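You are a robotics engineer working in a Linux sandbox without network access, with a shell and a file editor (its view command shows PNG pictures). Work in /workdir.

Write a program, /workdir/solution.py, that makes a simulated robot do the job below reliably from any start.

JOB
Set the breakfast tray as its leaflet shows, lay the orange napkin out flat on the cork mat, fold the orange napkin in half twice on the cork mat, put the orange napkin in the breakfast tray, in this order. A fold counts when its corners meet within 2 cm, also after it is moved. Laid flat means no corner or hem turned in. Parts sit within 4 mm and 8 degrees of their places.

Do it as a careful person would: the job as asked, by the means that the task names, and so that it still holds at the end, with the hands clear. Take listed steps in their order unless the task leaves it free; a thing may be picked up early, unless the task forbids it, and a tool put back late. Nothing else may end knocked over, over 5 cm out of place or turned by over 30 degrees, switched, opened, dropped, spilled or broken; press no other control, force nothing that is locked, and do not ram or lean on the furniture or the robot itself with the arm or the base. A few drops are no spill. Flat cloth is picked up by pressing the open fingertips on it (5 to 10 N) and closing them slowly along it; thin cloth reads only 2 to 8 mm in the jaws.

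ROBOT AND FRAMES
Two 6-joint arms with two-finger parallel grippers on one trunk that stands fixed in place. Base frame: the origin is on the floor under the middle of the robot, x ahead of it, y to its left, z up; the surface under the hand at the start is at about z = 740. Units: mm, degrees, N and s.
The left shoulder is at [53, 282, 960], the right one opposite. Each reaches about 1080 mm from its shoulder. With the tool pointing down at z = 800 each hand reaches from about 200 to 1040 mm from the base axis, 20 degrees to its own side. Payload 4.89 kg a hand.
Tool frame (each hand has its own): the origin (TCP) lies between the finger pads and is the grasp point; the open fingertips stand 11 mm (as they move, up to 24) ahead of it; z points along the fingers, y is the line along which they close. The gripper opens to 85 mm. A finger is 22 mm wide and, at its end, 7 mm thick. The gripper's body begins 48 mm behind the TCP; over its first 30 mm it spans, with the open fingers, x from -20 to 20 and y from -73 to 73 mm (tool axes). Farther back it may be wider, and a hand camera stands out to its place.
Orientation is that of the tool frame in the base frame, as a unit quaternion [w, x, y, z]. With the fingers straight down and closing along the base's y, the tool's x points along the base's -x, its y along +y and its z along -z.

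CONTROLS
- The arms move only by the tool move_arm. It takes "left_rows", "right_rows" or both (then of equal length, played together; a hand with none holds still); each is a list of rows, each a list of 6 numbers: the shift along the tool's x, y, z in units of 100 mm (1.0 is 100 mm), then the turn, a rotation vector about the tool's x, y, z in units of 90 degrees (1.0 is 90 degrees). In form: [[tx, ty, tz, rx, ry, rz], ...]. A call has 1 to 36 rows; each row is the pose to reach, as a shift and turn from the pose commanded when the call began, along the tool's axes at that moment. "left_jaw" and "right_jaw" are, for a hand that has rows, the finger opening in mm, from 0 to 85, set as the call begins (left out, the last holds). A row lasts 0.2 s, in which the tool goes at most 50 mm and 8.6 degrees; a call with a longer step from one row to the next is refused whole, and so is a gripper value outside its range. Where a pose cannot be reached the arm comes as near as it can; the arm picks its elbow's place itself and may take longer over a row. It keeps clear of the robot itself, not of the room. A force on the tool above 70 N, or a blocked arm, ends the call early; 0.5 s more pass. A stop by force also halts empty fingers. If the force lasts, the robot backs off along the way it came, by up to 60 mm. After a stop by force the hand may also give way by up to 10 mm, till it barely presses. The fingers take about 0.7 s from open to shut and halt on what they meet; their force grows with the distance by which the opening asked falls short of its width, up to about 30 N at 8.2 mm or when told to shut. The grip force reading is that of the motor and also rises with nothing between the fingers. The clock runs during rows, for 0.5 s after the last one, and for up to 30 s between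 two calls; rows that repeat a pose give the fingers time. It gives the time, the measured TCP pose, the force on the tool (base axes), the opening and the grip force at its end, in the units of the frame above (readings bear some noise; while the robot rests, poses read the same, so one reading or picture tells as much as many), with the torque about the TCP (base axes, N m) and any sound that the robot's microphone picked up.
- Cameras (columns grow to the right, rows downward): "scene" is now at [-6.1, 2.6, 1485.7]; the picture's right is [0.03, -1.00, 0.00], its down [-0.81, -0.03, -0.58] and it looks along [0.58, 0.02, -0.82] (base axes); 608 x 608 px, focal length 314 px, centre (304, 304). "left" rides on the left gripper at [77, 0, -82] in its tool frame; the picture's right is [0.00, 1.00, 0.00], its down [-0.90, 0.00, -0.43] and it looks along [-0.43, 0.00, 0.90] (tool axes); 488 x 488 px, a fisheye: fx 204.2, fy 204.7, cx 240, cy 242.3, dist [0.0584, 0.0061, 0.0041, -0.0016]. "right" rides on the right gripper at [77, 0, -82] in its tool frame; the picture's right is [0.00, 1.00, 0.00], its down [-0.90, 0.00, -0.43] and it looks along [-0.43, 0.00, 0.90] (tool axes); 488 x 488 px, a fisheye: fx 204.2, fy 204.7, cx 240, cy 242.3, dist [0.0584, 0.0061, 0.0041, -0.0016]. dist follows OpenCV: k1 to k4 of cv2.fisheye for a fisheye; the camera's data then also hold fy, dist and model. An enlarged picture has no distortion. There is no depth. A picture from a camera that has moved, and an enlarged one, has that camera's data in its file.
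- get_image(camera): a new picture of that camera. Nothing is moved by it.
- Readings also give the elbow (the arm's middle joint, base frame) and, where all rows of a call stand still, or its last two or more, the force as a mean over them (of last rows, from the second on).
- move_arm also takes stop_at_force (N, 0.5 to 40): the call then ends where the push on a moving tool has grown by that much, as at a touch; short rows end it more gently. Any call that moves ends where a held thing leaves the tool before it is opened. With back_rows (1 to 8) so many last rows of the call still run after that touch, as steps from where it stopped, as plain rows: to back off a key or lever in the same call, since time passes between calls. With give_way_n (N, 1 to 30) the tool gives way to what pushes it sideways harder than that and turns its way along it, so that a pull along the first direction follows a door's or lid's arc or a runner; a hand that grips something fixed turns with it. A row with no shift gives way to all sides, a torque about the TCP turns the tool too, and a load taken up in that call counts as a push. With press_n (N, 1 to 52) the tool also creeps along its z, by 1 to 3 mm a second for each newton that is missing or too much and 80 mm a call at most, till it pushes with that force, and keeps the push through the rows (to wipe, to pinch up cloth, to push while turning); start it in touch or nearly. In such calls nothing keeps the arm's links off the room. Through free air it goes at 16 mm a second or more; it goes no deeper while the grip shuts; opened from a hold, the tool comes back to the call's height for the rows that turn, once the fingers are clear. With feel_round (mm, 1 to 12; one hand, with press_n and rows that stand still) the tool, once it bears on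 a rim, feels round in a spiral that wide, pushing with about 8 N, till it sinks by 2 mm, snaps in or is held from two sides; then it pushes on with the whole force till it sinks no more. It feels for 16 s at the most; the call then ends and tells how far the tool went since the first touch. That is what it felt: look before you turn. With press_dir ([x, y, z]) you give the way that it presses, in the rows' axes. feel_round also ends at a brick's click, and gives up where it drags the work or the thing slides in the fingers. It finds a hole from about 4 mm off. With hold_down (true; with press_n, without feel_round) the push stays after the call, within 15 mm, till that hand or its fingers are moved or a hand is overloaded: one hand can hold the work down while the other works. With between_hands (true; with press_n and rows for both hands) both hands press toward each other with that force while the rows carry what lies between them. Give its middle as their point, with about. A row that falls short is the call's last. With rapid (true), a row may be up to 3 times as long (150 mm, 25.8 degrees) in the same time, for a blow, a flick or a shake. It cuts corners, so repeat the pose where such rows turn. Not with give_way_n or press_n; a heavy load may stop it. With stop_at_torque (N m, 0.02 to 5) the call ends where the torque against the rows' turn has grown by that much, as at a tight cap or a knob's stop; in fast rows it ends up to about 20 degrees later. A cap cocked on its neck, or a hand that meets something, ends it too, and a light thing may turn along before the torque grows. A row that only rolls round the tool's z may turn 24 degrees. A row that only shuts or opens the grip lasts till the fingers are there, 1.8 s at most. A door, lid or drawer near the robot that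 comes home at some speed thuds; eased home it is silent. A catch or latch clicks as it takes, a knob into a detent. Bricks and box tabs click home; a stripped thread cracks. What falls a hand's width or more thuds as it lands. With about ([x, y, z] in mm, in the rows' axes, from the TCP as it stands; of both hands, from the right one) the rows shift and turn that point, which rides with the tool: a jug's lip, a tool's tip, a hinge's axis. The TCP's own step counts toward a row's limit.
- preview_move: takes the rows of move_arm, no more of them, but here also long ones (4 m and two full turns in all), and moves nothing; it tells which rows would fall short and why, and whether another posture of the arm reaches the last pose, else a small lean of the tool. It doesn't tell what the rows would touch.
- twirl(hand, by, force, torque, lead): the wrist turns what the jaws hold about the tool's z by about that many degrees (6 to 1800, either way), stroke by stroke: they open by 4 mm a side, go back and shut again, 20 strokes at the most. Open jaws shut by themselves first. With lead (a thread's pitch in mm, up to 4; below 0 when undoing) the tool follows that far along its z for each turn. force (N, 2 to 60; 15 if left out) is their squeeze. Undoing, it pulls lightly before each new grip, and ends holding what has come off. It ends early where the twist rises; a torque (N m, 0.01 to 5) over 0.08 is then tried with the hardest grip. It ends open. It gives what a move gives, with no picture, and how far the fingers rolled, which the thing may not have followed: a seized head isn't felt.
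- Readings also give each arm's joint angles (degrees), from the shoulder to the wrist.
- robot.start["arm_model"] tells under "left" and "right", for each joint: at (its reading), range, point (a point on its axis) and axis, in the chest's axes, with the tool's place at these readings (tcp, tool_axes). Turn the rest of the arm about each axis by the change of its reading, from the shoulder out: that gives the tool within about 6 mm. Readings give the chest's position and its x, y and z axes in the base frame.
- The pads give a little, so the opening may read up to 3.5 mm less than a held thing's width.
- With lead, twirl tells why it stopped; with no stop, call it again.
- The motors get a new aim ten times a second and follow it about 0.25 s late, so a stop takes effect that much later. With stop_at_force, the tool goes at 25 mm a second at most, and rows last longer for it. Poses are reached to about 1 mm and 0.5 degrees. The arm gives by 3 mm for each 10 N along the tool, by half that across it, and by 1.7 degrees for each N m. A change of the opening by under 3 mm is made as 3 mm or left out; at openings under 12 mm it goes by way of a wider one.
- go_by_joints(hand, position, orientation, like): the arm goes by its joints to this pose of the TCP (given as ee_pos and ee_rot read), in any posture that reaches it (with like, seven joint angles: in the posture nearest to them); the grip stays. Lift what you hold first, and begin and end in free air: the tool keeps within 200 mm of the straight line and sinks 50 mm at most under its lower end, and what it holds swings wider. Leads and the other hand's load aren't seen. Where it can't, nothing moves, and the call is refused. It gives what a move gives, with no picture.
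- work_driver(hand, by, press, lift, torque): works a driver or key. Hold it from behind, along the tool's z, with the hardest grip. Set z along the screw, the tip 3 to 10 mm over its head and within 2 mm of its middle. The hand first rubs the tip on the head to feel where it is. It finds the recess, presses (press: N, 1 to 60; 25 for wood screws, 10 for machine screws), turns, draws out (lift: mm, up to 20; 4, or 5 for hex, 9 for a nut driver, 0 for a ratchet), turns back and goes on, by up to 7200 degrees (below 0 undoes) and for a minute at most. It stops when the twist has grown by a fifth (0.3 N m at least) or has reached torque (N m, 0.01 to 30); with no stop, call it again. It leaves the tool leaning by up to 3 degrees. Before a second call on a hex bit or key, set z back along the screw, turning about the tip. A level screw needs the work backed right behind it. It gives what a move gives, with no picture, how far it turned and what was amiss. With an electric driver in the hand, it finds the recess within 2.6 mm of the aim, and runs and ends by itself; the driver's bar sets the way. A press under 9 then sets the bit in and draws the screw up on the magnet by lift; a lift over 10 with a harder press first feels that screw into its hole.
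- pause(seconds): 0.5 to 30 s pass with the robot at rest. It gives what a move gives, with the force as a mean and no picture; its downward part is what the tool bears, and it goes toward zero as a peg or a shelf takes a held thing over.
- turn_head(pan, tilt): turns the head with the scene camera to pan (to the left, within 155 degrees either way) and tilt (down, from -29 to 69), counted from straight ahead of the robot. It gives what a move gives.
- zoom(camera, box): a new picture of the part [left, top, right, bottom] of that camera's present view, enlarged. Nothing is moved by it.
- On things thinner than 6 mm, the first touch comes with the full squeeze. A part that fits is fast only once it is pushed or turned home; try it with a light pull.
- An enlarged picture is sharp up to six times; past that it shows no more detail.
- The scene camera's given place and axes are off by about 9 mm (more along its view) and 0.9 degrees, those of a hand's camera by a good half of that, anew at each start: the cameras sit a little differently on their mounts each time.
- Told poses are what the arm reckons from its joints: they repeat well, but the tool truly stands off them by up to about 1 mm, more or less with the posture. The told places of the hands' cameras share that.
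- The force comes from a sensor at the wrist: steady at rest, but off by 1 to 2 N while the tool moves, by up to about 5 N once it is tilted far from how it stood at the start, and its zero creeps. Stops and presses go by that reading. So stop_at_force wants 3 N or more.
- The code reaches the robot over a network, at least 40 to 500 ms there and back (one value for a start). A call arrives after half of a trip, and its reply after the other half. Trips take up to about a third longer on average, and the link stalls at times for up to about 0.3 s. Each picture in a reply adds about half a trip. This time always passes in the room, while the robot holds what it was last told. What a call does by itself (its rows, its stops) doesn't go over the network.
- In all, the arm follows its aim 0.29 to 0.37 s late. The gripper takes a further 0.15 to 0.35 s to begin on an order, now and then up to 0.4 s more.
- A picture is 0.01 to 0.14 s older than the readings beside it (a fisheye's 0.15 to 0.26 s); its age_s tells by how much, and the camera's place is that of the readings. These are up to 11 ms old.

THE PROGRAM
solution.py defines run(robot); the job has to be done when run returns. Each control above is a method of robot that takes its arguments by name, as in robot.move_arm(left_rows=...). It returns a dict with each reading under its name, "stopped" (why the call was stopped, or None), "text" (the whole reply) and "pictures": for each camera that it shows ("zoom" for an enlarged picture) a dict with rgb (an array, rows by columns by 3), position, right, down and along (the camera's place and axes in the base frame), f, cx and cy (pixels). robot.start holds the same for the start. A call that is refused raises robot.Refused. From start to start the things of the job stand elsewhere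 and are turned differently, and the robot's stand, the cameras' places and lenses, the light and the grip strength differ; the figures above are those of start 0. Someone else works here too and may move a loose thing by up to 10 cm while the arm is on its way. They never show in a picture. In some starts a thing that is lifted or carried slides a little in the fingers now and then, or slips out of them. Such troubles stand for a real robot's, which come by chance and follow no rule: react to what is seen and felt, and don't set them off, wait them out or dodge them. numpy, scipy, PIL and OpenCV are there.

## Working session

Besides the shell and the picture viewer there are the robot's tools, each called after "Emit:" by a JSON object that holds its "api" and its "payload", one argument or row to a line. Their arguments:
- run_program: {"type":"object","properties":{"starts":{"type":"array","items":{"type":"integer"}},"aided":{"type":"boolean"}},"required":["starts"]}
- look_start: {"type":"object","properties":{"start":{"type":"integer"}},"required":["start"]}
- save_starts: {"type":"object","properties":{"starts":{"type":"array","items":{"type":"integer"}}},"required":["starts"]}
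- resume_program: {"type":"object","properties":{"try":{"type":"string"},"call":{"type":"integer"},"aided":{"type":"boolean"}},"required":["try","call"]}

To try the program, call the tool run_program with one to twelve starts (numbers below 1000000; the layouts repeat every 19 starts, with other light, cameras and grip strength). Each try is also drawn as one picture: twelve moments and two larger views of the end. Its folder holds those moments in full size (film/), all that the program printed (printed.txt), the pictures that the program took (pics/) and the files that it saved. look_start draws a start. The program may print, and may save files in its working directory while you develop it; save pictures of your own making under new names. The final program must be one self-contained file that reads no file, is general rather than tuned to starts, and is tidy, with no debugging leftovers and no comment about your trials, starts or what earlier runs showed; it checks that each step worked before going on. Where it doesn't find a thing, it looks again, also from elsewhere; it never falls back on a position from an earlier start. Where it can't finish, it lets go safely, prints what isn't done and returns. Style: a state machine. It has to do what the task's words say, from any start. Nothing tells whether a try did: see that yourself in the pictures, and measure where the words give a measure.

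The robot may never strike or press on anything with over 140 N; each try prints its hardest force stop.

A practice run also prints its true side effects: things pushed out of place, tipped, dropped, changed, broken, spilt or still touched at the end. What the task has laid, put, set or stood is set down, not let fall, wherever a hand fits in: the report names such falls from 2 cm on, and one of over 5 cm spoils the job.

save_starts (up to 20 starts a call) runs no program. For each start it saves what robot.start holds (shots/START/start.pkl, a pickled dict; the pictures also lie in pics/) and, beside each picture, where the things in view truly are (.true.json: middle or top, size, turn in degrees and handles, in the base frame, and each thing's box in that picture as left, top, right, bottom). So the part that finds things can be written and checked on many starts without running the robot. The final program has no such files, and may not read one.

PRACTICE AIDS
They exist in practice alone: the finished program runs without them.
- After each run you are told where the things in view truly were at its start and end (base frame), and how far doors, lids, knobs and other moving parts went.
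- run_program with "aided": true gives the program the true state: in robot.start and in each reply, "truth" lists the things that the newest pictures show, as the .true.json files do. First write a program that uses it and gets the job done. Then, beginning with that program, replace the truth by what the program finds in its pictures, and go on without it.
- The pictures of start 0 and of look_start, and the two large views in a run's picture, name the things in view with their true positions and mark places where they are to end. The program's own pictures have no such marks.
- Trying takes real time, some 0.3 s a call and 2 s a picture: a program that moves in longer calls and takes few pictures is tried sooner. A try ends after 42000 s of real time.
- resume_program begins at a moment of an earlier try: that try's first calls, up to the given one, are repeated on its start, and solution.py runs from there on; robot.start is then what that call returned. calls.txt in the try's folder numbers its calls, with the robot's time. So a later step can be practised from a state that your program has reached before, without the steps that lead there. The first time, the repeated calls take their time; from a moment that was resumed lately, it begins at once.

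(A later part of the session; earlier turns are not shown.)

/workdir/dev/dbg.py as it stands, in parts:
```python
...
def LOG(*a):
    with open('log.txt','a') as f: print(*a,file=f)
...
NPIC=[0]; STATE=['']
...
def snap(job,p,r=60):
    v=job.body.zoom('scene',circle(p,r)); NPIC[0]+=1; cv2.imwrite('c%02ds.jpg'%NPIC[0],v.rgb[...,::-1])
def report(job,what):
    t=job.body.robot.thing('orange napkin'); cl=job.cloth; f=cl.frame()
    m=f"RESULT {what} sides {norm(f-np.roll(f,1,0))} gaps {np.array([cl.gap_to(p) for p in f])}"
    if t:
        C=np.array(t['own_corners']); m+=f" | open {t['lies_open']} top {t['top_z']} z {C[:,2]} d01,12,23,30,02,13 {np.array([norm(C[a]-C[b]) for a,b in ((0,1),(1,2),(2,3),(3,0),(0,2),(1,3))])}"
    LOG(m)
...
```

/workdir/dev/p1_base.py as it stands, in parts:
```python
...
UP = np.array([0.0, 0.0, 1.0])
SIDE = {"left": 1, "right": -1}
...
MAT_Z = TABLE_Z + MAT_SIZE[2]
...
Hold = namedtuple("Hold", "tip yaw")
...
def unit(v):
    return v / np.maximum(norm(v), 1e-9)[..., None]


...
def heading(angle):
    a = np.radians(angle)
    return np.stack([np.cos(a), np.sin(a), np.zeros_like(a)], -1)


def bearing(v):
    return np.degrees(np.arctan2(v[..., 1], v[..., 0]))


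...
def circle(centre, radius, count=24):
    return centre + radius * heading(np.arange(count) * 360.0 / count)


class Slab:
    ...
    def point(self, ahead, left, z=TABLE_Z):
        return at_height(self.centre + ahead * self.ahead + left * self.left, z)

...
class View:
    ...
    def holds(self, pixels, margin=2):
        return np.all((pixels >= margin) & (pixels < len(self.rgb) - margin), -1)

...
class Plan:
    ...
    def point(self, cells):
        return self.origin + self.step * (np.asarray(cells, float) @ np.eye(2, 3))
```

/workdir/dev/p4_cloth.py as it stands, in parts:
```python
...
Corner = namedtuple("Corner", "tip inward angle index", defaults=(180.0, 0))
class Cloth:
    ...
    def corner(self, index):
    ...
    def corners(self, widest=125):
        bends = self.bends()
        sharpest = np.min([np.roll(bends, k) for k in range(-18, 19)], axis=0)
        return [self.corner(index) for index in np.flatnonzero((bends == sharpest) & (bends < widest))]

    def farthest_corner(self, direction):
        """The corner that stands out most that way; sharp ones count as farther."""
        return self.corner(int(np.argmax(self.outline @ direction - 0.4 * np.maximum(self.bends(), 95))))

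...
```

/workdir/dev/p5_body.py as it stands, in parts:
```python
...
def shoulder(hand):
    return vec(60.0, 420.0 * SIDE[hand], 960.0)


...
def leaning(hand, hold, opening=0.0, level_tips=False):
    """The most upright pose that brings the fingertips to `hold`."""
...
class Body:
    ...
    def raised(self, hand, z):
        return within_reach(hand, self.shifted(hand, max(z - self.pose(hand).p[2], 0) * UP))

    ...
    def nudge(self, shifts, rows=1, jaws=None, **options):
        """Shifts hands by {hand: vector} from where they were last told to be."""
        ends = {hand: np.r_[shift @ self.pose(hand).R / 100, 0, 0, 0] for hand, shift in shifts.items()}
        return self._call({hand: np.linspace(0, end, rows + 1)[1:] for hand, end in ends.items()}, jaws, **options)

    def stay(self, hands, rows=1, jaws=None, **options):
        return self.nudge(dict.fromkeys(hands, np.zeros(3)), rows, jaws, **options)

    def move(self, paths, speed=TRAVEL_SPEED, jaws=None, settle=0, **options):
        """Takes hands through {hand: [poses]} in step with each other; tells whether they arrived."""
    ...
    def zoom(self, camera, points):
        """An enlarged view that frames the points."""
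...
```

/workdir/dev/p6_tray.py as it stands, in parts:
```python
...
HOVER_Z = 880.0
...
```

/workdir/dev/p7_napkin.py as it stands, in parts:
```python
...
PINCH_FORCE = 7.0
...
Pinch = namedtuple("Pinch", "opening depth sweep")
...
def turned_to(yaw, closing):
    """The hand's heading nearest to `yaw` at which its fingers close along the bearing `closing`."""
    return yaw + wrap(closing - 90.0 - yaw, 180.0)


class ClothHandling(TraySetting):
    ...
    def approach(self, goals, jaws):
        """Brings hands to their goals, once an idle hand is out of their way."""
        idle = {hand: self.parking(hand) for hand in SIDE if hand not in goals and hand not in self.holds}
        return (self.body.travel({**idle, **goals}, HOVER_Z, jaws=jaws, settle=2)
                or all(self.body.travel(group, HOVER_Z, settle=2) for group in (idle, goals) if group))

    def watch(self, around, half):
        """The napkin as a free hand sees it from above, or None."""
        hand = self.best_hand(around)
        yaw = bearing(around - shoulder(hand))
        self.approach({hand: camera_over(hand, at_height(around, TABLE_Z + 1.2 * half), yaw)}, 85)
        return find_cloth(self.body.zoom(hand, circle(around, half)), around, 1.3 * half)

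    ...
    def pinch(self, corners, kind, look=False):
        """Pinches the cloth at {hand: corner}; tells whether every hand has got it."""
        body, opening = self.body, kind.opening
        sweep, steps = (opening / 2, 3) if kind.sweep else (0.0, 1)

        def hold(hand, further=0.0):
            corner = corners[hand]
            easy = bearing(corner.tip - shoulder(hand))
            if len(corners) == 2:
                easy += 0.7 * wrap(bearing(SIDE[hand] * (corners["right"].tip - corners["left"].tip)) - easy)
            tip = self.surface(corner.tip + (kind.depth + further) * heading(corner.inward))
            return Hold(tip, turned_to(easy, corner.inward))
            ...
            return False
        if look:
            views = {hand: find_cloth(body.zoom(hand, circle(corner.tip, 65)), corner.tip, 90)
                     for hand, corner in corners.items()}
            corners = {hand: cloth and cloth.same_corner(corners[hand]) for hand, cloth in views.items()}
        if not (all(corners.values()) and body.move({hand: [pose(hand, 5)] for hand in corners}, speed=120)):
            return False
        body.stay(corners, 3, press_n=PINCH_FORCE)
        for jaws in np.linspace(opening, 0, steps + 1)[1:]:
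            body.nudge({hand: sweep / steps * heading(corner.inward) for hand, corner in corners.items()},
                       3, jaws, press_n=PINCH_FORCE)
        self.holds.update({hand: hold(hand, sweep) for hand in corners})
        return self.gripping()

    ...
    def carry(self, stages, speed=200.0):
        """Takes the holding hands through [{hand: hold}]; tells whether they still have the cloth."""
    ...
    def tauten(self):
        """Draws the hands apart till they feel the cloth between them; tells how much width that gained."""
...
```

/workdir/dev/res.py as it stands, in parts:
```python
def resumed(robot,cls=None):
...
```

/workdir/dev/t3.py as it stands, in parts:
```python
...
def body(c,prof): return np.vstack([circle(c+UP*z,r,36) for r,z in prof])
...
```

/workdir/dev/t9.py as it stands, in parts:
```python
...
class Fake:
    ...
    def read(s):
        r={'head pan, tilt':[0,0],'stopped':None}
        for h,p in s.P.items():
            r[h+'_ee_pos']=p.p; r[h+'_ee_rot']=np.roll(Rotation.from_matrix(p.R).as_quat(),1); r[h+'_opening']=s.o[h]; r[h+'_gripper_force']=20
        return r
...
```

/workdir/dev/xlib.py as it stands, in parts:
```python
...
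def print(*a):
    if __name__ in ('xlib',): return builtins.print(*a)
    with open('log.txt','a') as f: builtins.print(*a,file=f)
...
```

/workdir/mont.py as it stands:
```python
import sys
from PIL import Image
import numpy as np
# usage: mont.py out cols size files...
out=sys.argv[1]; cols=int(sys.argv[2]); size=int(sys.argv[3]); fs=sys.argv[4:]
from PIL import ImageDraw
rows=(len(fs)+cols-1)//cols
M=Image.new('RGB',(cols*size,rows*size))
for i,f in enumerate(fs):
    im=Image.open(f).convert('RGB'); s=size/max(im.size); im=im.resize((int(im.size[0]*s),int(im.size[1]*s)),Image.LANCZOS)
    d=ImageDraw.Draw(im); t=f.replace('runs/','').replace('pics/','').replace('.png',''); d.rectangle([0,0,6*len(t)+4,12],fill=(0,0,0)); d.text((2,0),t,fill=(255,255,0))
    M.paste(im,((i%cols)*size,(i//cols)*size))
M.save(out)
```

View /workdir/pics/m.png

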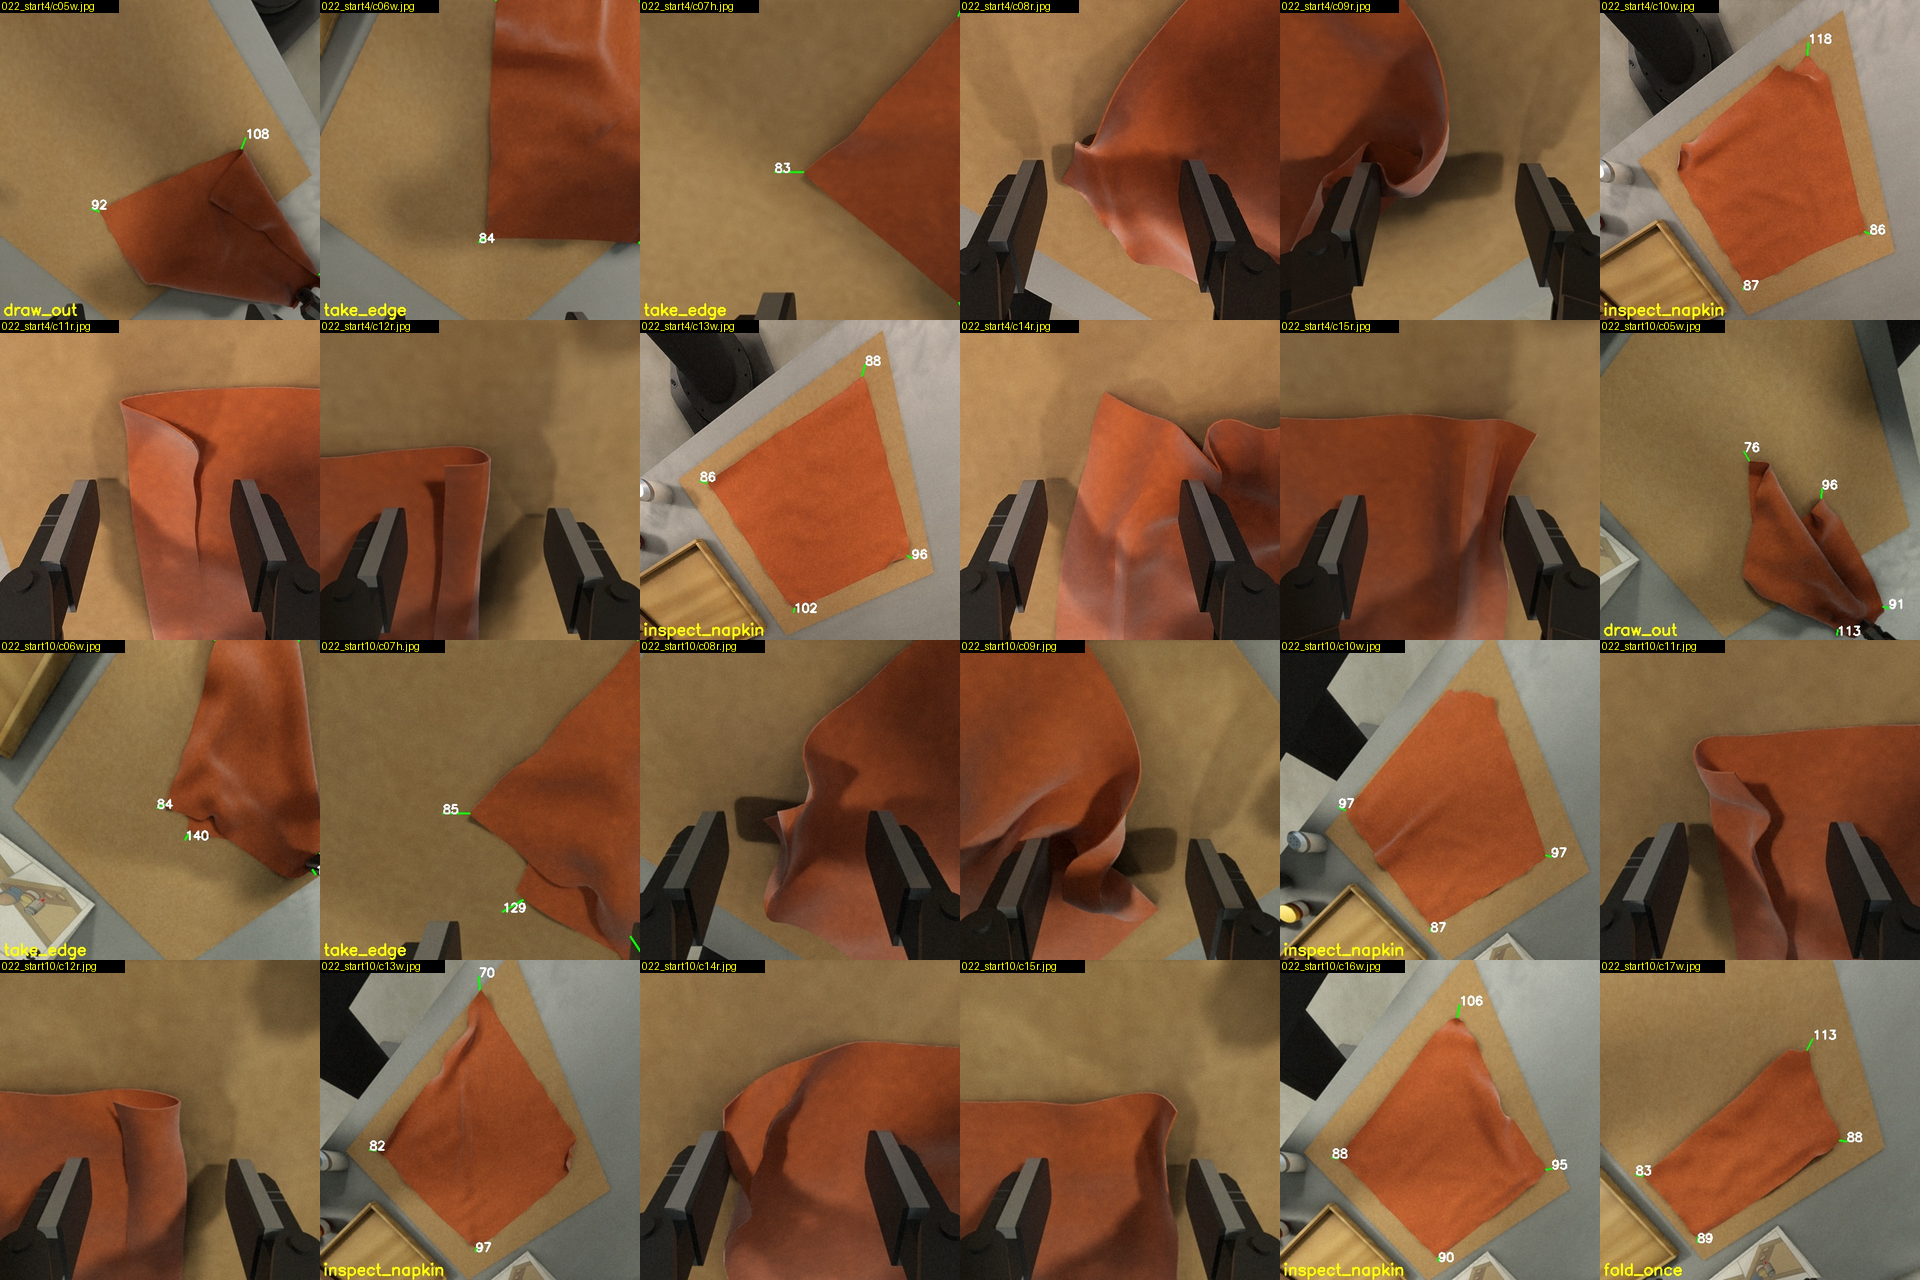

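```bash
cd /workdir; cat rs; cat dev/res.py; cat lg; ./lg 022_start7 | sed -n 50,110p | cut -c1-170
```

```text
#!/bin/bash
# ./rs TRYDIR driver.py : builds solution.py for resume_program with that try's calibration
cd /workdir
python3 - "$1" <<'P'
import pickle,sys
e,m,t=pickle.load(open('runs/%s/cal.pkl'%sys.argv[1],'rb'))
open('dev/res.py','w').write(f'''
def resumed(robot,cls=None):
    spy=Spy(robot); job=(cls or NapkinServing)(Body(spy)); job.waiting=[]
    e={{k:np.array(v) for k,v in {({k:v.tolist() for k,v in e.items()})}.items()}}
    job.body.errors.update(e); job.mat=Slab(MAT_SIZE,*{m.tolist()}); job.tray=Slab(TRAY_SIZE,*{t.tolist()}); job.facing=0.7*job.mat.yaw
    pickle.dump((e,job.mat.place,job.tray.place),open('cal.pkl','wb'))
    for h in SIDE:
        if 0.4<job.body.opening(h)<12:
            p=job.body.pose(h); job.holds[h]=Hold(p.p+24*p.R[:,2],wrap(yaw_of(p)))
    job.cloth=Cloth(circle(job.mat.point(0,0,MAT_Z),100)); job.napkin=job.cloth.centre
    return spy,job
''')
P
./mk p1_base.py p2_see.py p3_parts.py p4_cloth.py p5_body.py p6_tray.py p7_napkin.py dbg.py res.py $2

def resumed(robot,cls=None):
    spy=Spy(robot); job=(cls or NapkinServing)(Body(spy)); job.waiting=[]
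    e={k:np.array(v) for k,v in {'left': [2.6750894361227395, -0.9233425884278805, -10.740588339715313, -0.003352161522099167, -0.22692307094504016, -0.051109202949520566], 'right': [-1.536243118712423, 5.111071084477496, -6.811327581333424, -0.186464065760729, -0.12368000397143877, -0.12495905741121566], 'scene': [-6.782132941601113, -2.9433540001425014, -3.5184896604116327, 0.26329378491459593, -0.12829150348879154, -0.03948961195872138]}.items()}
    job.body.errors.update(e); job.mat=Slab(MAT_SIZE,*[763.263832032416, 123.6796621891394, -0.23879987546645728]); job.tray=Slab(TRAY_SIZE,*[787.3186375149425, -261.70445680285604, -0.21277565749200955]); job.facing=0.7*job.mat.yaw
    pickle.dump((e,job.mat.place,job.tray.place),open('cal.pkl','wb'))
    for h in SIDE:
        if 0.4<job.body.opening(h)<12:
            p=job.body.pose(h); job.holds[h]=Hold(p.p+24*p.R[:,2],wrap(yaw_of(p)))
    job.cloth=Cloth(circle(job.mat.point(0,0,MAT_Z),100)); job.napkin=job.cloth.centre
    return spy,job
#!/bin/bash
cut -c1-220 runs/$1/log.txt | sed 's/F\[[^]]*\]//g; s/move_arm//; s/_rows//g; s/\.[0-9]\([],]\)/\1/g; s/, /,/g; s/ r[0-9]*\]/]/; s/  */ /g' | grep -v 'camera='
 [38 85.5s] l=5 | l [618,244,765] o52.5 g0.1 
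 [39 87.0s] press_n=7.0 l=3 | l [618,245,762] o53.1 g1.8 
 nap [[649,316,741],[603,232,743],[685,329,771],[654,238,741]] 0.24 788.0
 [40 89.6s] press_n=7.0 l=3 l_jaw=0.0 | l [619,244,765] o2.1 g26.1 
 nap [[647,314,741],[619,246,745],[678,321,770],[643,227,740]] 0.24 787.0
STATE draw_out
 [41 92.3s] l=7 | l [618,246,1019] o2.1 g25.6 
 nap [[566,218,783],[617,248,1000],[622,277,838],[621,217,741]] 0.13 1010.0
 [42 96.1s] l=14 | l [596,-101,1153] o2.1 g25.8 
 nap [[569,-144,913],[596,-101,1134],[682,-84,898],[582,-40,773]] 0.15 1143.0
 [43 101.8s] l=24 | l [703,299,791] o2.1 g25.5 
 nap [[635,104,764],[703,300,772],[730,136,744],[571,0,744]] 0.51 782.0
 [44 104.0s] l=6 | l [716,348,773] o2.1 g26.2 
 nap [[640,144,757],[715,349,754],[738,186,744],[572,22,744]] 0.61 774.0
 [45 110.1s] r=24 r_jaw=85.0 | r [701,121,980] o84.8 g0.0 
 -> cloth 5 area 0.577 [([522,166],114),([573,22],90)]
STATE take_edge
 [47 114.0s] r=9 r_jaw=42.0 | r [553,118,810] o42.4 g0.1 
 nap [[640,145,757],[715,349,754],[738,186,744],[572,22,744]] 0.61 774.0
 [48 115.3s] r=2 | r [553,117,770] o42.4 g0.0 
 [49 116.7s] press_n=7.0 r=3 | r [553,117,766] o43.3 g1.8 
 [50 123.0s] press_n=7.0 r=3 r_jaw=0.0 | r [553,117,768] o2.3 g4.6 
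 nap [[637,147,757],[715,349,754],[738,186,744],[560,42,744]] 0.58 773.0
 [51 126.5s] l=5 r=5 | l [716,348,930] o2.1 g25.8 | r [551,118,927] o2.3 g4.8 
 nap [[631,159,882],[716,349,911],[746,192,744],[544,88,833]] 0.37 924.0
 [52 130.1s] l=13 r=13 | l [872,164,1021] o2.1 g25.7 | r [806,-90,1019] o2.3 g4.6 
 nap [[867,-28,964],[872,165,1002],[884,64,786],[810,-120,925]] 0.32 1011.0
 [53 135.8s] stop_at_force=3.5 l=29 r=29 | l [881,196,1021] o2.1 g25.5 | r [797,-122,1020] o2.3 g5.1 
 TEXT stopped in row 25 (left hand): the force on the tool changed by as much as was asked; the commanded pose now lies on the row's line,as far along as the tool got
 nap [[789,7,888],[881,196,1002],[894,44,821],[793,-141,922]] 0.4 1010.0
 -> TAUT gain 61 span 324 [-0,-3,-0] [0,3,-0]
 [54 139.7s] l=15 r=15 | l [622,264,791] o2.1 g25.2 | r [538,-49,792] o2.3 g5.0 
 nap [[618,58,754],[622,264,772],[786,74,745],[586,-86,744]] 0.66 780.0
 [55 141.7s] l=5 r=5 | l [589,272,773] o2.1 g25.5 | r [504,-41,772] o2.3 g4.3 
 nap [[610,59,747],[589,273,754],[757,85,746],[551,-98,744]] 0.67 763.0
 [56 144.0s] r=2 r_jaw=52.0 | r [504,-41,772] o52.1 g0.0 
 nap [[601,66,747],[589,273,754],[762,89,745],[547,-78,744]] 0.68 764.0
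 [57 145.5s] r=3 | r [505,-42,829] o52.1 g0.1 
 [58 148.9s] r=13 r_jaw=85.0 | r [777,86,967] o85.3 g0.1 
 -> cloth 6 area 0.508 [([588,-47],85),([761,90],91),([631,274],71)]
 [60 153.1s] r=10 r_jaw=52.0 | r [741,93,873] o52.1 g0.0 
 -> cloth 7 area 0.053 
 [62 155.6s] r=5 | r [741,93,768] o52.1 g0.1 
 [63 157.1s] press_n=7.0 r=3 | r [741,93,764] o52.5 g1.5 
 nap [[601,66,747],[589,273,754],[762,88,746],[547,-78,744]] 0.68 764.0
 [64 159.5s] press_n=7.0 r=3 r_jaw=0.0 | r [740,94,768] o1.7 g25.4 
 nap [[602,66,745],[589,273,754],[741,97,752],[547,-79,744]] 0.69 764.0
 [65 161.6s] l=5 r=5 | l [587,272,950] o2.1 g26.2 | r [741,92,946] o1.7 g25.9 
 nap [[607,211,751],[587,273,931],[742,95,931],[623,-12,744]] 0.46 939.0
 [66 166.0s] l=17 r=17 | l [491,128,1047] o2.1 g25.6 | r [491,-76,1047] o1.7 g25.3 
 nap [[531,183,795],[491,130,1028],[491,-75,1032],[497,-92,765]] 0.13 1037.0
 [67 169.4s] stop_at_force=3.5 r=29 l=29 | l [491,144,1048] o2.1 g25.8 | r [491,-94,1048] o1.7 g25.6 
 TEXT stopped in row 13 (left hand): the force on the tool changed by as much as was asked; the commanded pose now lies on the row's line,as far along as the tool got
 nap [[513,180,791],[491,147,1029],[491,-92,1033],[486,-93,769]] 0.12 1037.0
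 -> TAUT gain 28 span 234 [0,-2,-0] [-0,3,-0]
 [68 173.8s] r=17 l=17 | l [781,143,791] o2.1 g25.5 | r [783,-90,793] o1.7 g25.5 
 nap [[549,192,744],[781,144,772],[785,-89,777],[512,-92,743]] 0.89 781.0
 [69 175.7s] r=5 l=5 | l [812,142,772] o2.1 g26.0 | r [812,-92,773] o1.7 g25.9 
 nap [[560,187,744],[812,144,753],[814,-90,758],[538,-98,744]] 0.92 762.0
 [70 177.6s] r=1 r_jaw=52.0 l=1 l_jaw=52.0 | l [812,142,772] o52.1 g0.0 | r [812,-91,773] o52.1 g0.0 
 nap [[560,187,744],[815,140,760],[820,-101,763],[538,-98,744]] 0.94 763.0
```

```bash
cd /workdir; ./lg 022_start7 | sed -n 111,120p | cut -c1-150; grep -n "camera=" runs/022_start7/log.txt | tail -4 | cut -c1-80; sed -n 70,76p runs/022_start7/calls.txt | cut -c1-100
cat > dev/e7.py <<'E'
def close(job,tips):
    for h in tips:
        v=job.body.zoom(h,circle(tips[h],70)); NPIC[0]+=1; cv2.imwrite('c%02dr.jpg'%NPIC[0],v.rgb[...,::-1])
def run(robot):
  spy,job=resumed(robot); b=job.body
  try:
    mid=job.mat.point(0,0,MAT_Z)
    for rep,(sgn,depth) in enumerate(((-1,32),(1,32))):
        job.cloth=cl=job.watch(mid,250); report(job,'before')
        cs=[cl.farthest_corner(unit(sgn*job.mat.ahead+s*job.mat.left)) for s in (1,-1)]
        grips={h:Corner(c.tip+depth*heading(c.inward),c.inward+90) for h,c in zip(SIDE,cs)}
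        LOG('PINCH',job.pinch(grips,Pinch(38.,0.,False)),job.holds)
        close(job,{h:x.tip for h,x in job.holds.items()})
        way=job.mat.yaw+90-90*sgn; inset=depth/1.414
        yaws={h:x.yaw for h,x in job.holds.items()}
        def st(back,z,w): return {h:Hold(mid+(146-inset-back)*heading(way)+SIDE[h]*w/2*job.mat.left+z*UP,yaws[h]) for h in SIDE}
        L=260; w=292-2*inset-45
        job.carry([st(40,60,w)]); job.carry([st(L+60,L+20,w)]*4)
        w+=job.tauten(); snap(job,job.holds['left'].tip-80*UP-110*job.mat.left,190)
        job.carry([st(L+60,L+20,w),st(L+10,L-25,w),st(30,25,w)],130); job.carry([st(15,15,w),st(0,5,w),st(0,5,w)],80)
        tips={h:x.tip for h,x in job.holds.items()}; close(job,tips)
        job.holds={}; b.stay(SIDE,2,jaws=45); close(job,tips)
        b.move({h:[b.raised(h,HOVER_Z-50)] for h in SIDE},speed=100)
    job.cloth=cl=job.watch(mid,250); report(job,'after')
    c=cl.farthest_corner(unit(-job.mat.ahead+job.mat.left)); h='left'
    hold=Hold(c.tip+25*heading(c.inward),turned_to(bearing(c.tip-shoulder(h)),c.inward))
    job.approach({h:leaning(h,Hold(hold.tip+30*UP,hold.yaw))},0)
    b.move({h:[leaning(h,Hold(hold.tip+4*UP,hold.yaw))]},speed=100); b.stay([h],3,press_n=4)
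    b.nudge({h:-50*heading(c.inward)},6,press_n=4); b.nudge({h:20*UP},2)
    job.cloth=cl=job.watch(mid,250); report(job,'dragged')
  except Exception: LOG(traceback.format_exc())
E
./rs 022_start7 e7.py
```

```text
 [73 181.1s] r=9 l=9 | l [865,195,766] o52.5 g0.4 | r [866,-144,766] o52.1 g0.1 
 nap [[567,193,744],[861,183,744],[836,-104,749],[549,-89,744]] 0.98 751.0
STATE inspect_napkin
 [74 186.5s] r=22 r_jaw=85.0 l=22 l_jaw=85.0 | l [762,-14,1040] o85.3 g0.0 | r [424,-647,1120] o84.8 g0.1 
 nap [[568,194,744],[858,180,754],[837,-103,749],[550,-88,744]] 0.97 757.0
 -> cloth 10 area 1.004 [([839,-103],84),([861,189],93),([567,194],88),([552,-88],95)]
RESULT inspect_napkin sides [293.2 299.1 289.9 287] gaps [1.2 6.1 0.4 6. ] | open 0.97 top 757.0 z [744. 754. 749. 744.] d01,12,23,30,02,13 [290.5 283
STATE take_hem
 [76 193.2s] l=23 l_jaw=52.0 r=23 r_jaw=52.0 | l [584,154,809] o52.5 g0.1 | r [570,-51,807] o52.1 g0.0 
 [77 194.4s] l=2 r=2 | l [586,154,768] o52.5 g0.0 | r [568,-51,768] o52.1 g0.1 
160:  [86 214.0s r1625] zoom camera=right PIC23
161:  [87 214.0s r1627] zoom camera=left PIC24
167:  [90 223.3s r1655] zoom camera=left PIC25
187:  [102 259.3s r1832] zoom camera=left PIC26
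70 177.6 s move_arm
71 177.9 s zoom
72 178.3 s zoom
73 181.1 s move_arm
74 186.5 s move_arm
75 186.8 s zoom
76 193.2 s move_arm
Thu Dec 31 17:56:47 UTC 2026
```

Emit:
{"api": "resume_program", "payload": {
  "try": "runs/022_start7",
  "call": 73,
  "aided": true
}}

```text
start 7: the program ran to its end; ended at 290 s after 52 calls; force stops 0; side effects: none; picture: runs/023_start7/film.png
truly, at the start (base frame, mm): egg cup middle [556.0, -425.0, 763.0], turned -90.0 degrees; boiled egg middle [548.0, -316.0, 767.0], turned 102.0 degrees; salt pot middle [523.0, -228.0, 768.0], turned -170.0 degrees; pepper pot middle [577.0, -231.0, 768.0], turned 34.0 degrees; little jam jar middle [612.0, -629.0, 762.0], turned -178.0 degrees; orange napkin middle [715.0, 349.0, 760.0], its own corners [[705.0, 367.0, 741.0], [676.0, 255.0, 743.0], [681.0, 328.0, 787.0], [772.0, 451.0, 741.0]], 22% lying open; cork mat top [713.0, 25.0, 743.0], turned -90.0 degrees; breakfast tray top [738.0, -320.0, 746.0], turned -90.0 degrees; egg ring middle [556.0, -502.0, 746.0], turned -90.0 degrees; breakfast tray middle [738.0, -360.0, 752.0], turned -90.0 degrees
truly, at the end (base frame, mm): egg cup middle [556.0, -425.0, 763.0], turned -90.0 degrees; boiled egg middle [548.0, -316.0, 767.0], turned 102.0 degrees; salt pot middle [523.0, -228.0, 768.0], turned -170.0 degrees; pepper pot middle [577.0, -231.0, 768.0], turned 34.0 degrees; little jam jar middle [612.0, -629.0, 762.0], turned -178.0 degrees; orange napkin middle [676.0, 147.0, 753.0], its own corners [[567.0, 231.0, 741.0], [787.0, 192.0, 745.0], [698.0, 133.0, 744.0], [544.0, 152.0, 744.0]], 41% lying open; cork mat top [713.0, 25.0, 743.0], turned -90.0 degrees; breakfast tray top [738.0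, -320.0, 746.0], turned -90.0 degrees; egg ring middle [556.0, -502.0, 746.0], turned -90.0 degrees
```

```bash
cd /workdir; ./lg 023_start7 | cut -c1-200 | grep -v "^ \[.*\] [lr]=[0-9]* [lr]=" | tail -60; python3 mont.py pics/m.png 6 320 runs/023_start7/c*.jpg
```

```text
 [1 186.1s] r=20 r_jaw=85.0 l=20 l_jaw=85.0 | l [778,-13,1040] o85.3 g0.0 | r [458,-579,1120] o84.8 g0.1 
 nap [[568,194,744],[858,180,754],[837,-103,749],[550,-88,744]] 0.97 758.0
 -> cloth 1 area 1.003 [([840,-103],84),([859,191],94),([568,195],87),([552,-86],95)]
RESULT before sides [292.2 299.3 290.4 286] gaps [2. 6.3 0.2 6] | open 0.97 top 758.0 z [744. 754. 749. 744.] d01,12,23,30,02,13 [290.5 283.8 287.4 282.6 400.7 408]
 [4 192.8s] l=19 l_jaw=38.0 r=19 r_jaw=38.0 | l [593,174,810] o38.0 g0.0 | r [576,-64,811] o38.4 g0.0 
 [6 195.6s] press_n=7.0 l=3 r=3 | l [591,173,766] o38.4 g1.2 | r [575,-64,766] o38.9 g1.1 
 [7 201.9s] press_n=7.0 l=3 l_jaw=0.0 r=3 r_jaw=0.0 | l [591,172,768] o2.1 g25.7 | r [576,-64,768] o1.7 g1.5 
 nap [[575,188,743],[848,180,754],[827,-107,747],[546,-80,749]] 0.88 757.0
PINCH True {'left': Hold(tip=array([591,174. ,743. ]),yaw=np.float64(-42.298245234705064)),'right': Hold(tip=array([575,-64,743. ]),yaw=np.float64(42.00081026146924))}
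 TEXT stopped in row 3 (right hand): the held thing left the tool; the commanded pose is now the measured one
 nap [[607,150,790],[848,179,754],[827,-107,747],[542,-77,744]] 0.84 803.0
 nap [[892,143,1018],[973,179,804],[830,-14,747],[941,164,782]] 0.2 1035.0
 [13 214.8s] stop_at_force=3.5 l=28 r=28 | l [905,172,1046] o2.1 g26.0 | r [905,-121,1047] o0.8 g0.0 
 nap [[892,187,1019],[922,219,798],[855,9,747],[917,195,779]] 0.19 1034.0
 -> TAUT gain 85 span 286 [-0,0,-0] [1,0,-0]
 nap [[892,187,1019],[923,219,798],[855,9,747],[917,195,779]] 0.19 1034.0
 nap [[892,187,1019],[922,219,798],[855,9,747],[916,195,779]] 0.19 1034.0
 nap [[602,187,767],[813,200,745],[861,15,754],[848,192,744]] 0.32 789.0
 nap [[572,184,747],[789,201,744],[863,19,758],[827,186,744]] 0.32 783.0
 [20 224.9s] l=2 l_jaw=45.0 r=2 r_jaw=45.0 | l [588,168,772] o44.7 g0.1 | r [589,-117,772] o45.6 g0.0 
 nap [[576,184,744],[789,201,744],[863,19,758],[827,186,744]] 0.33 783.0
 [24 231.5s] r=17 r_jaw=85.0 l=17 l_jaw=85.0 | l [776,-15,1039] o84.8 g0.1 | r [459,-579,1121] o85.3 g0.0 
 -> cloth 9 area 0.353 [([872,19],78),([859,201],100),([567,178],32)]
RESULT before sides [349.9 170.5 287.9 33] gaps [ 4.1 6.6 4.7 13] | open 0.33 top 783.0 z [744. 744. 758. 744.] d01,12,23,30,02,13 [213.7 197. 171.4 251. 331.3 40]
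 [26 238.7s] l=23 l_jaw=38.0 r=23 r_jaw=38.0 | l [837,177,810] o38.4 g0.1 | r [865,43,813] o38.4 g0.0 
 nap [[578,183,744],[787,203,744],[862,20,758],[827,186,743]] 0.33 783.0
 [28 241.5s] press_n=7.0 l=3 r=3 | l [837,177,767] o38.9 g0.9 | r [869,48,768] o38.9 g1.3 
 nap [[578,183,744],[787,203,744],[858,22,759],[827,185,743]] 0.33 783.0
 [29 247.8s] press_n=7.0 l=3 l_jaw=0.0 r=3 r_jaw=0.0 | l [837,177,769] o4.8 g4.7 | r [869,49,769] o3.1 g6.1 
 nap [[588,188,744],[791,201,744],[859,28,759],[830,181,743]] 0.3 784.0
PINCH True {'left': Hold(tip=array([836,177,743. ]),yaw=np.float64(-133.51449868427449)),'right': Hold(tip=array([870, 50,743. ]),yaw=np.float64(92.75383634709945))}
 nap [[587,191,744],[804,173,758],[797,-71,811],[814,157,755]] 0.35 811.0
 nap [[498,150,788],[533,139,954],[515,-69,1036],[531,6,769]] 0.13 1036.0
 [34 255.9s] stop_at_force=3.5 l=30 r=30 | l [516,137,1047] o2.1 g25.3 | r [516,-84,1047] o0.8 g0.0 
 TEXT stopped in row 8 (right hand): the held thing left the tool; the commanded pose is now the measured one
 nap [[484,207,787],[532,165,960],[556,136,855],[525,176,744]] 0.14 1034.0
 -> TAUT gain 18 span 219 [0,0,-1] [0,0,-0]
 nap [[494,147,777],[533,150,953],[528,110,850],[527,139,747]] 0.1 1034.0
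 nap [[547,188,744],[764,181,744],[703,128,744],[534,134,744]] 0.36 781.0
 nap [[578,189,744],[790,183,747],[698,133,744],[546,139,744]] 0.38 777.0
 [40 265.6s] l=2 l_jaw=45.0 r=2 r_jaw=45.0 | l [835,135,772] o44.7 g0.0 | r [835,-84,772] o45.6 g0.1 
 nap [[578,189,744],[787,185,744],[698,133,744],[546,139,744]] 0.38 777.0
 [44 273.6s] r=23 r_jaw=85.0 l=23 l_jaw=85.0 | l [778,-13,1040] o84.8 g0.0 | r [459,-578,1123] o85.3 g0.0 
 -> cloth 17 area 0.400 [([673,34],106),([851,142],86),([788,188],118)]
RESULT after sides [341.7 107.9 298.5 181] gaps [25.3 25.1 5.6 95. ] | open 0.38 top 777.0 z [744. 744. 744. 744.] d01,12,23,30,02,13 [209. 103.1 152.1 59.4 132.4 245]
 [46 278.9s] r=13 r_jaw=0.0 l=13 l_jaw=0.0 | l [579,176,795] o0.0 g21.0 | r [459,-580,1120] o0.0 g21.3 
 [47 280.2s] l=2 | l [579,177,772] o0.0 g20.8 
 nap [[576,190,743],[787,185,745],[698,133,744],[546,139,744]] 0.39 777.0
 [48 281.9s] press_n=4 l=3 | l [580,177,768] o0.0 g20.7 
 nap [[575,188,743],[788,186,745],[698,133,744],[547,139,744]] 0.38 777.0
 [49 283.9s] press_n=4 l=6 | l [566,225,766] o0.0 g21.1 
 nap [[566,230,740],[787,192,745],[698,133,744],[544,152,744]] 0.41 782.0
 [50 285.2s] l=2 | l [565,225,786] o0.0 g21.2 
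 nap [[567,231,741],[787,192,745],[698,133,744],[544,152,744]] 0.41 781.0
 [51 288.9s] r=14 r_jaw=85.0 l=14 l_jaw=85.0 | l [779,-14,1039] o84.8 g0.0 | r [459,-580,1119] o85.3 g0.0 
 -> cloth 18 area 0.430 [([663,45],108),([841,152],92),([789,194],117),([570,247],100)]
RESULT dragged sides [262.3 145.4 291.4 165] gaps [24.5 14.6 2.5 60] | open 0.41 top 781.0 z [741. 745. 744. 744.] d01,12,23,30,02,13 [223.5 106.8 155.2 82.3 163.6 246]
```

View /workdir/pics/m.png

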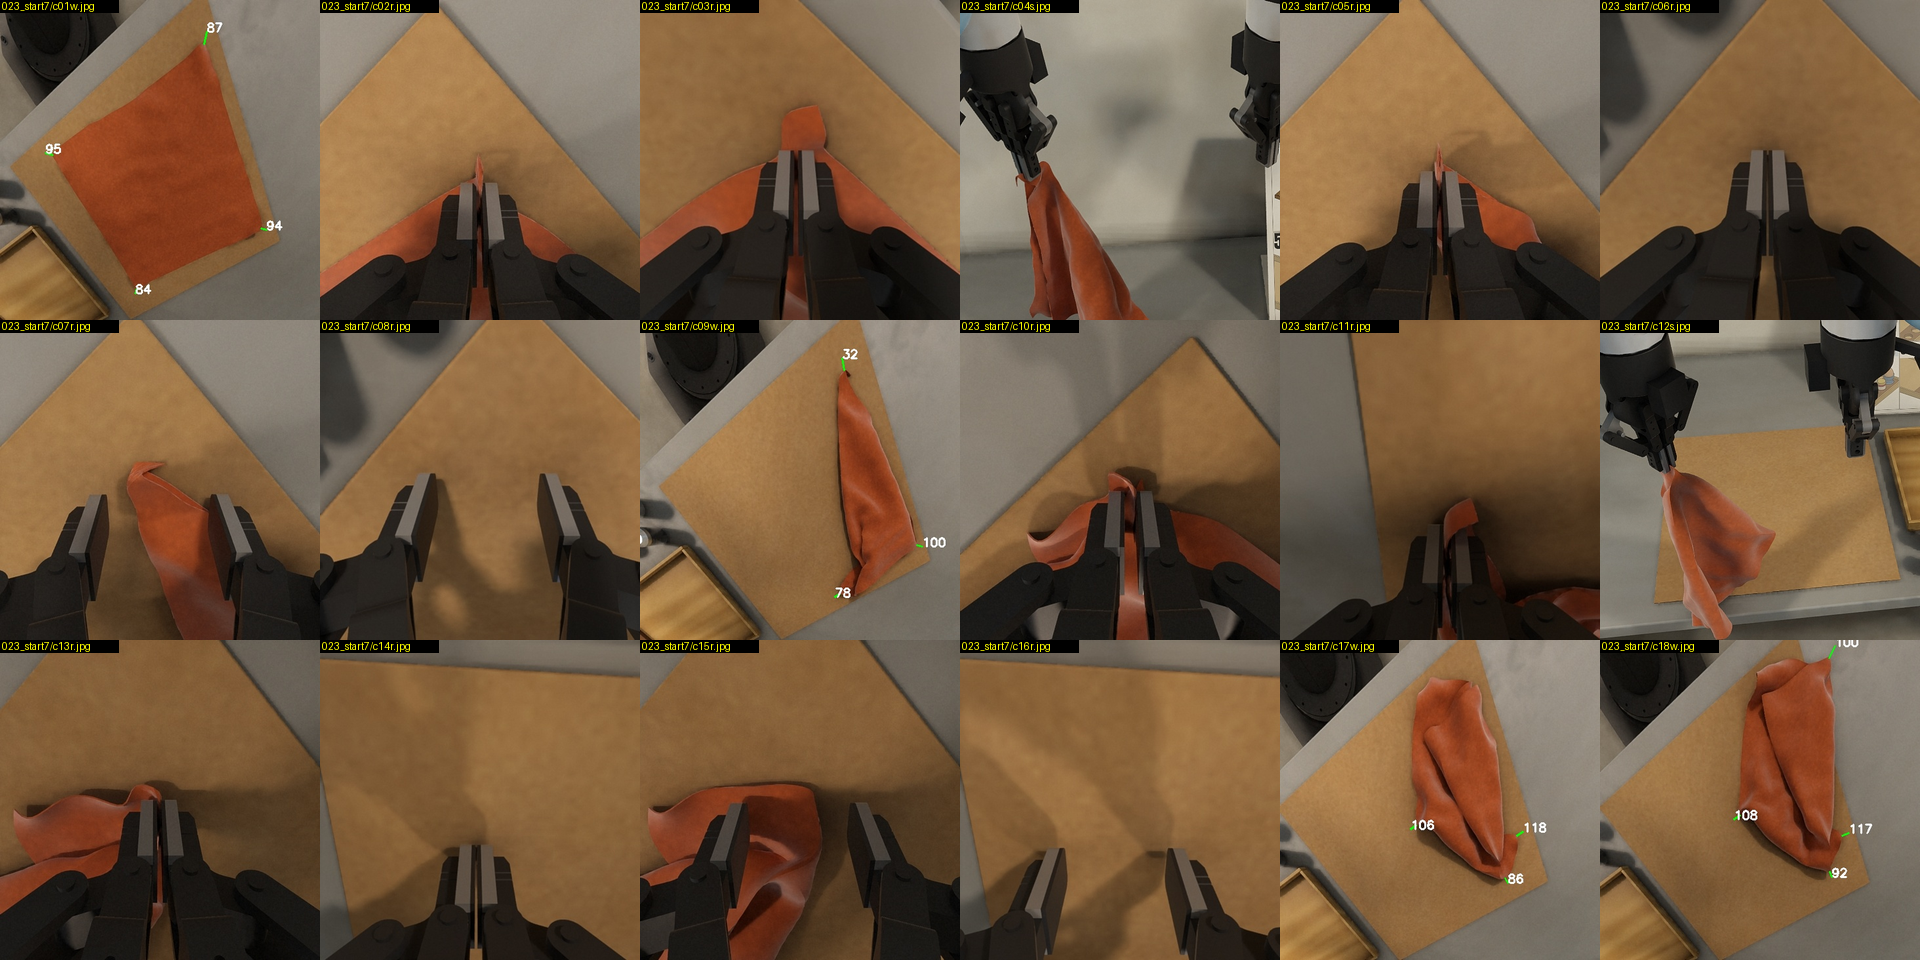

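```bash
cd /workdir; cat > /tmp/g.py <<'E'
import glob,re,collections
D=collections.defaultdict(list); again=[]
for f in sorted(glob.glob('runs/0[12]*/log.txt')):
    last={}
    for l in open(f):
        for h,o,g in re.findall(r'\| ([lr]) \[[^\]]*\] o(-?[\d.]+) g([\d.]+)',l):
            o,g=float(o),float(g)
            if h+'_jaw=0.0' in l and h in last:
                if last[h][0]>8 and 'press_n' in l: D[last[h][0]].append(int(g))
                elif 0.5<last[h][0]<8: again.append((f[5:16],last[h],o,g,'press' in l))
            last[h]=(o,g)
for k in sorted(D): print(k,sum(v<12 for v in D[k]),'weak of',len(D[k]))
print([a for a in again if a[1][1]<12])
E
python3 /tmp/g.py; grep -h -B3 "left the tool" runs/022_*/log.txt | grep -v nap | cut -c1-200 | sed 's/F\[[^]]*\]//g'
```

```text
8.3 1 weak of 1
11.6 3 weak of 3
11.9 2 weak of 2
12.0 1 weak of 1
12.3 1 weak of 3
12.4 5 weak of 5
12.7 1 weak of 2
12.8 1 weak of 2
12.9 1 weak of 1
13.2 1 weak of 2
13.3 1 weak of 1
13.5 0 weak of 1
14.0 0 weak of 4
14.1 1 weak of 1
14.4 1 weak of 1
14.7 1 weak of 2
14.8 1 weak of 4
15.0 1 weak of 2
15.1 2 weak of 3
15.2 0 weak of 1
15.3 0 weak of 1
15.5 1 weak of 1
15.6 0 weak of 2
15.7 1 weak of 2
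16.0 1 weak of 6
16.1 0 weak of 2
16.3 1 weak of 2
16.4 3 weak of 9
16.7 1 weak of 4
16.8 1 weak of 3
16.9 0 weak of 1
17.2 1 weak of 3
17.3 0 weak of 1
17.6 0 weak of 2
17.9 1 weak of 1
38.4 0 weak of 1
38.9 3 weak of 3
39.9 0 weak of 1
40.3 1 weak of 2
40.7 3 weak of 6
41.6 3 weak of 3
41.9 1 weak of 3
42.0 1 weak of 2
42.2 0 weak of 3
42.3 1 weak of 5
42.4 4 weak of 9
42.5 6 weak of 7
42.8 9 weak of 13
42.9 3 weak of 8
43.2 0 weak of 2
43.3 1 weak of 1
44.7 1 weak of 1
45.5 2 weak of 5
45.6 2 weak of 8
52.4 3 weak of 7
52.5 1 weak of 3
52.7 3 weak of 5
52.8 4 weak of 11
52.9 0 weak of 3
53.1 0 weak of 3
53.2 0 weak of 2
53.3 0 weak of 2
53.6 1 weak of 1
54.0 0 weak of 1
[('013_start0/', (2.3, 5.0), 2.3, 5.0, False), ('013_start0/', (4.0, 4.6), 4.0, 4.0, False)]
  [76 169.5s r1258] move_arm press_n=7.0 l_rows=3 l_jaw=0.0 | l [620.5, -393.8, 770.2] o5.2 g7.7 
  [77 172.4s r1284] move_arm r_rows=5 l_rows=5 | l [617.3, -390.8, 859.9] o0.0 g29.1  | r [591.1, -644.0, 866.1] o2.3 g35.7 
     TEXT stopped in row 4 (left hand): the held thing left the tool; the commanded pose is now the measured one
--
  [115 275.9s r2191] move_arm press_n=7.0 l_rows=3 | l [703.0, -69.0, 764.0] o52.8 g1.7 
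  [116 278.1s r2214] move_arm press_n=7.0 l_rows=3 l_jaw=0.0 | l [702.8, -70.0, 767.8] o1.7 g36.6 
     TEXT stopped in row 1 (left hand): the held thing left the tool; the commanded pose is now the measured one
--
  [78 186.6s r1323] move_arm press_n=7.0 r_rows=3 l_rows=3 | l [876.6, 86.9, 764.0] o52.8 g1.6  | r [656.2, 58.5, 764.0] o52.8 g1.5 
  [79 188.5s r1337] move_arm press_n=7.0 r_rows=3 r_jaw=0.0 l_rows=3 l_jaw=0.0 | l [876.9, 87.4, 767.9] o2.0 g25.6  | r [657.4, 59.8, 769.9] o2.0 g19.3 
     TEXT stopped in row 1 (right hand): the held thing left the tool; the commanded pose is now the measured one
```

```bash
cd /workdir; python3 - <<'E'
s=open('dev/p7_napkin.py').read()
s=s.replace('''        for jaws in np.linspace(opening, 0, steps + 1)[1:]:
            body.nudge({hand: sweep / steps * heading(corner.inward) for hand, corner in corners.items()},
                       3, jaws, press_n=PINCH_FORCE)
''','''        for jaws in np.linspace(opening, 10, steps + 1)[1:]:
            body.nudge({hand: sweep / steps * heading(corner.inward) for hand, corner in corners.items()},
                       3 if kind.sweep else 1, jaws, press_n=PINCH_FORCE)
        body.stay(corners, jaws=0)
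''').replace("sweep, steps = (opening / 2, 3) if","sweep, steps = (opening / 2 - 5, 2) if")
open('dev/p7_napkin.py','w').write(s)
s=open('dev/e7.py').read()
s=s.replace("job.carry([st(40,60,w)]); job.carry([st(L+60,L+20,w)]*4)","assert job.carry([st(40,60,w)]) and job.carry([st(L+60,L+20,w)]*4)")
open('dev/e7.py','w').write(s)
E
./rs 022_start7 e7.py
```

```text
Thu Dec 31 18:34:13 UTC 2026
```

Emit:
{"api": "resume_program", "payload": {
  "try": "runs/022_start7",
  "call": 73,
  "aided": true
}}

```text
start 7: the program ran to its end; ended at 207 s after 12 calls; force stops 0; side effects: bt napkin is still touched; picture: runs/024_start7/film.png
truly, at the start (base frame, mm): egg cup middle [556.0, -425.0, 763.0], turned -90.0 degrees; boiled egg middle [548.0, -316.0, 767.0], turned 102.0 degrees; salt pot middle [523.0, -228.0, 768.0], turned -170.0 degrees; pepper pot middle [577.0, -231.0, 768.0], turned 34.0 degrees; little jam jar middle [612.0, -629.0, 762.0], turned -178.0 degrees; orange napkin middle [715.0, 349.0, 760.0], its own corners [[705.0, 367.0, 741.0], [676.0, 255.0, 743.0], [681.0, 328.0, 787.0], [772.0, 451.0, 741.0]], 22% lying open; cork mat top [713.0, 25.0, 743.0], turned -90.0 degrees; breakfast tray top [738.0, -320.0, 746.0], turned -90.0 degrees; egg ring middle [556.0, -502.0, 746.0], turned -90.0 degrees; breakfast tray middle [738.0, -360.0, 752.0], turned -90.0 degrees
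truly, at the end (base frame, mm): egg cup middle [556.0, -425.0, 763.0], turned -90.0 degrees; boiled egg middle [548.0, -316.0, 767.0], turned 102.0 degrees; salt pot middle [523.0, -228.0, 768.0], turned -170.0 degrees; pepper pot middle [577.0, -231.0, 768.0], turned 34.0 degrees; little jam jar middle [612.0, -629.0, 762.0], turned -178.0 degrees; orange napkin middle [701.0, 46.0, 750.0], its own corners [[613.0, 142.0, 799.0], [849.0, 180.0, 754.0], [828.0, -106.0, 747.0], [539.0, -77.0, 744.0]], 85% lying open; cork mat top [713.0, 25.0, 743.0], turned -90.0 degrees; breakfast tray top [738.0, -320.0, 746.0], turned -90.0 degrees; breakfast tray middle [738.0, -360.0, 752.0], turned -90.0 degrees; egg ring middle [556.0, -502.0, 746.0], turned -90.0 degrees
```

```bash
cd /workdir; ./lg 024_start7 | cut -c1-200 | grep -v "^ \[.*\] [lr]=[0-9]* [lr]=" | grep -v "^ nap\|cloth" | tail -40; python3 mont.py pics/m.png 6 320 runs/024_start7/c*.jpg
```

```text
 [1 186.1s] r=20 r_jaw=85.0 l=20 l_jaw=85.0 | l [778,-13,1040] o85.3 g0.0 | r [458,-579,1120] o84.8 g0.1 
RESULT before sides [292.2 299.2 290.5 287. ] gaps [2.2 6.3 0.2 6] | open 0.97 top 758.0 z [744. 754. 749. 744.] d01,12,23,30,02,13 [290.5 283.8 287.4 282.6 400.7 408]
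 [4 192.6s] l=19 l_jaw=38.0 r=19 r_jaw=38.0 | l [593,174,811] o38.0 g0.0 | r [576,-64,811] o38.4 g0.0 
 [6 195.4s] press_n=7.0 l=3 r=3 | l [591,174,766] o38.0 g0.8 | r [575,-65,766] o38.9 g0.5 
 [7 197.8s] press_n=7.0 l=1 l_jaw=10.0 r=1 r_jaw=10.0 | l [592,174,768] o10.1 g1.8 | r [576,-64,768] o8.4 g1.8 
 [8 203.7s] l=1 l_jaw=0.0 r=1 r_jaw=0.0 | l [591,173,768] o2.7 g7.1 | r [576,-64,768] o0.0 g3.1 
PINCH False {'left': Hold(tip=array([591,174,743. ]),yaw=np.float64(-42.27331407672507)),'right': Hold(tip=array([575,-64,743. ]),yaw=np.float64(41.76992700294272))}
Traceback (most recent call last):
 File "solution.py",line 1502,in run
 assert job.carry([st(40,60,w)]) and job.carry([st(L+60,L+20,w)]*4)
 ^^^^^^^^^^^^^^^^^^^^^^^^^^^^^^^^^^^^^^^^^^^^^^^^^^^^^^^^^^^
AssertionError
```

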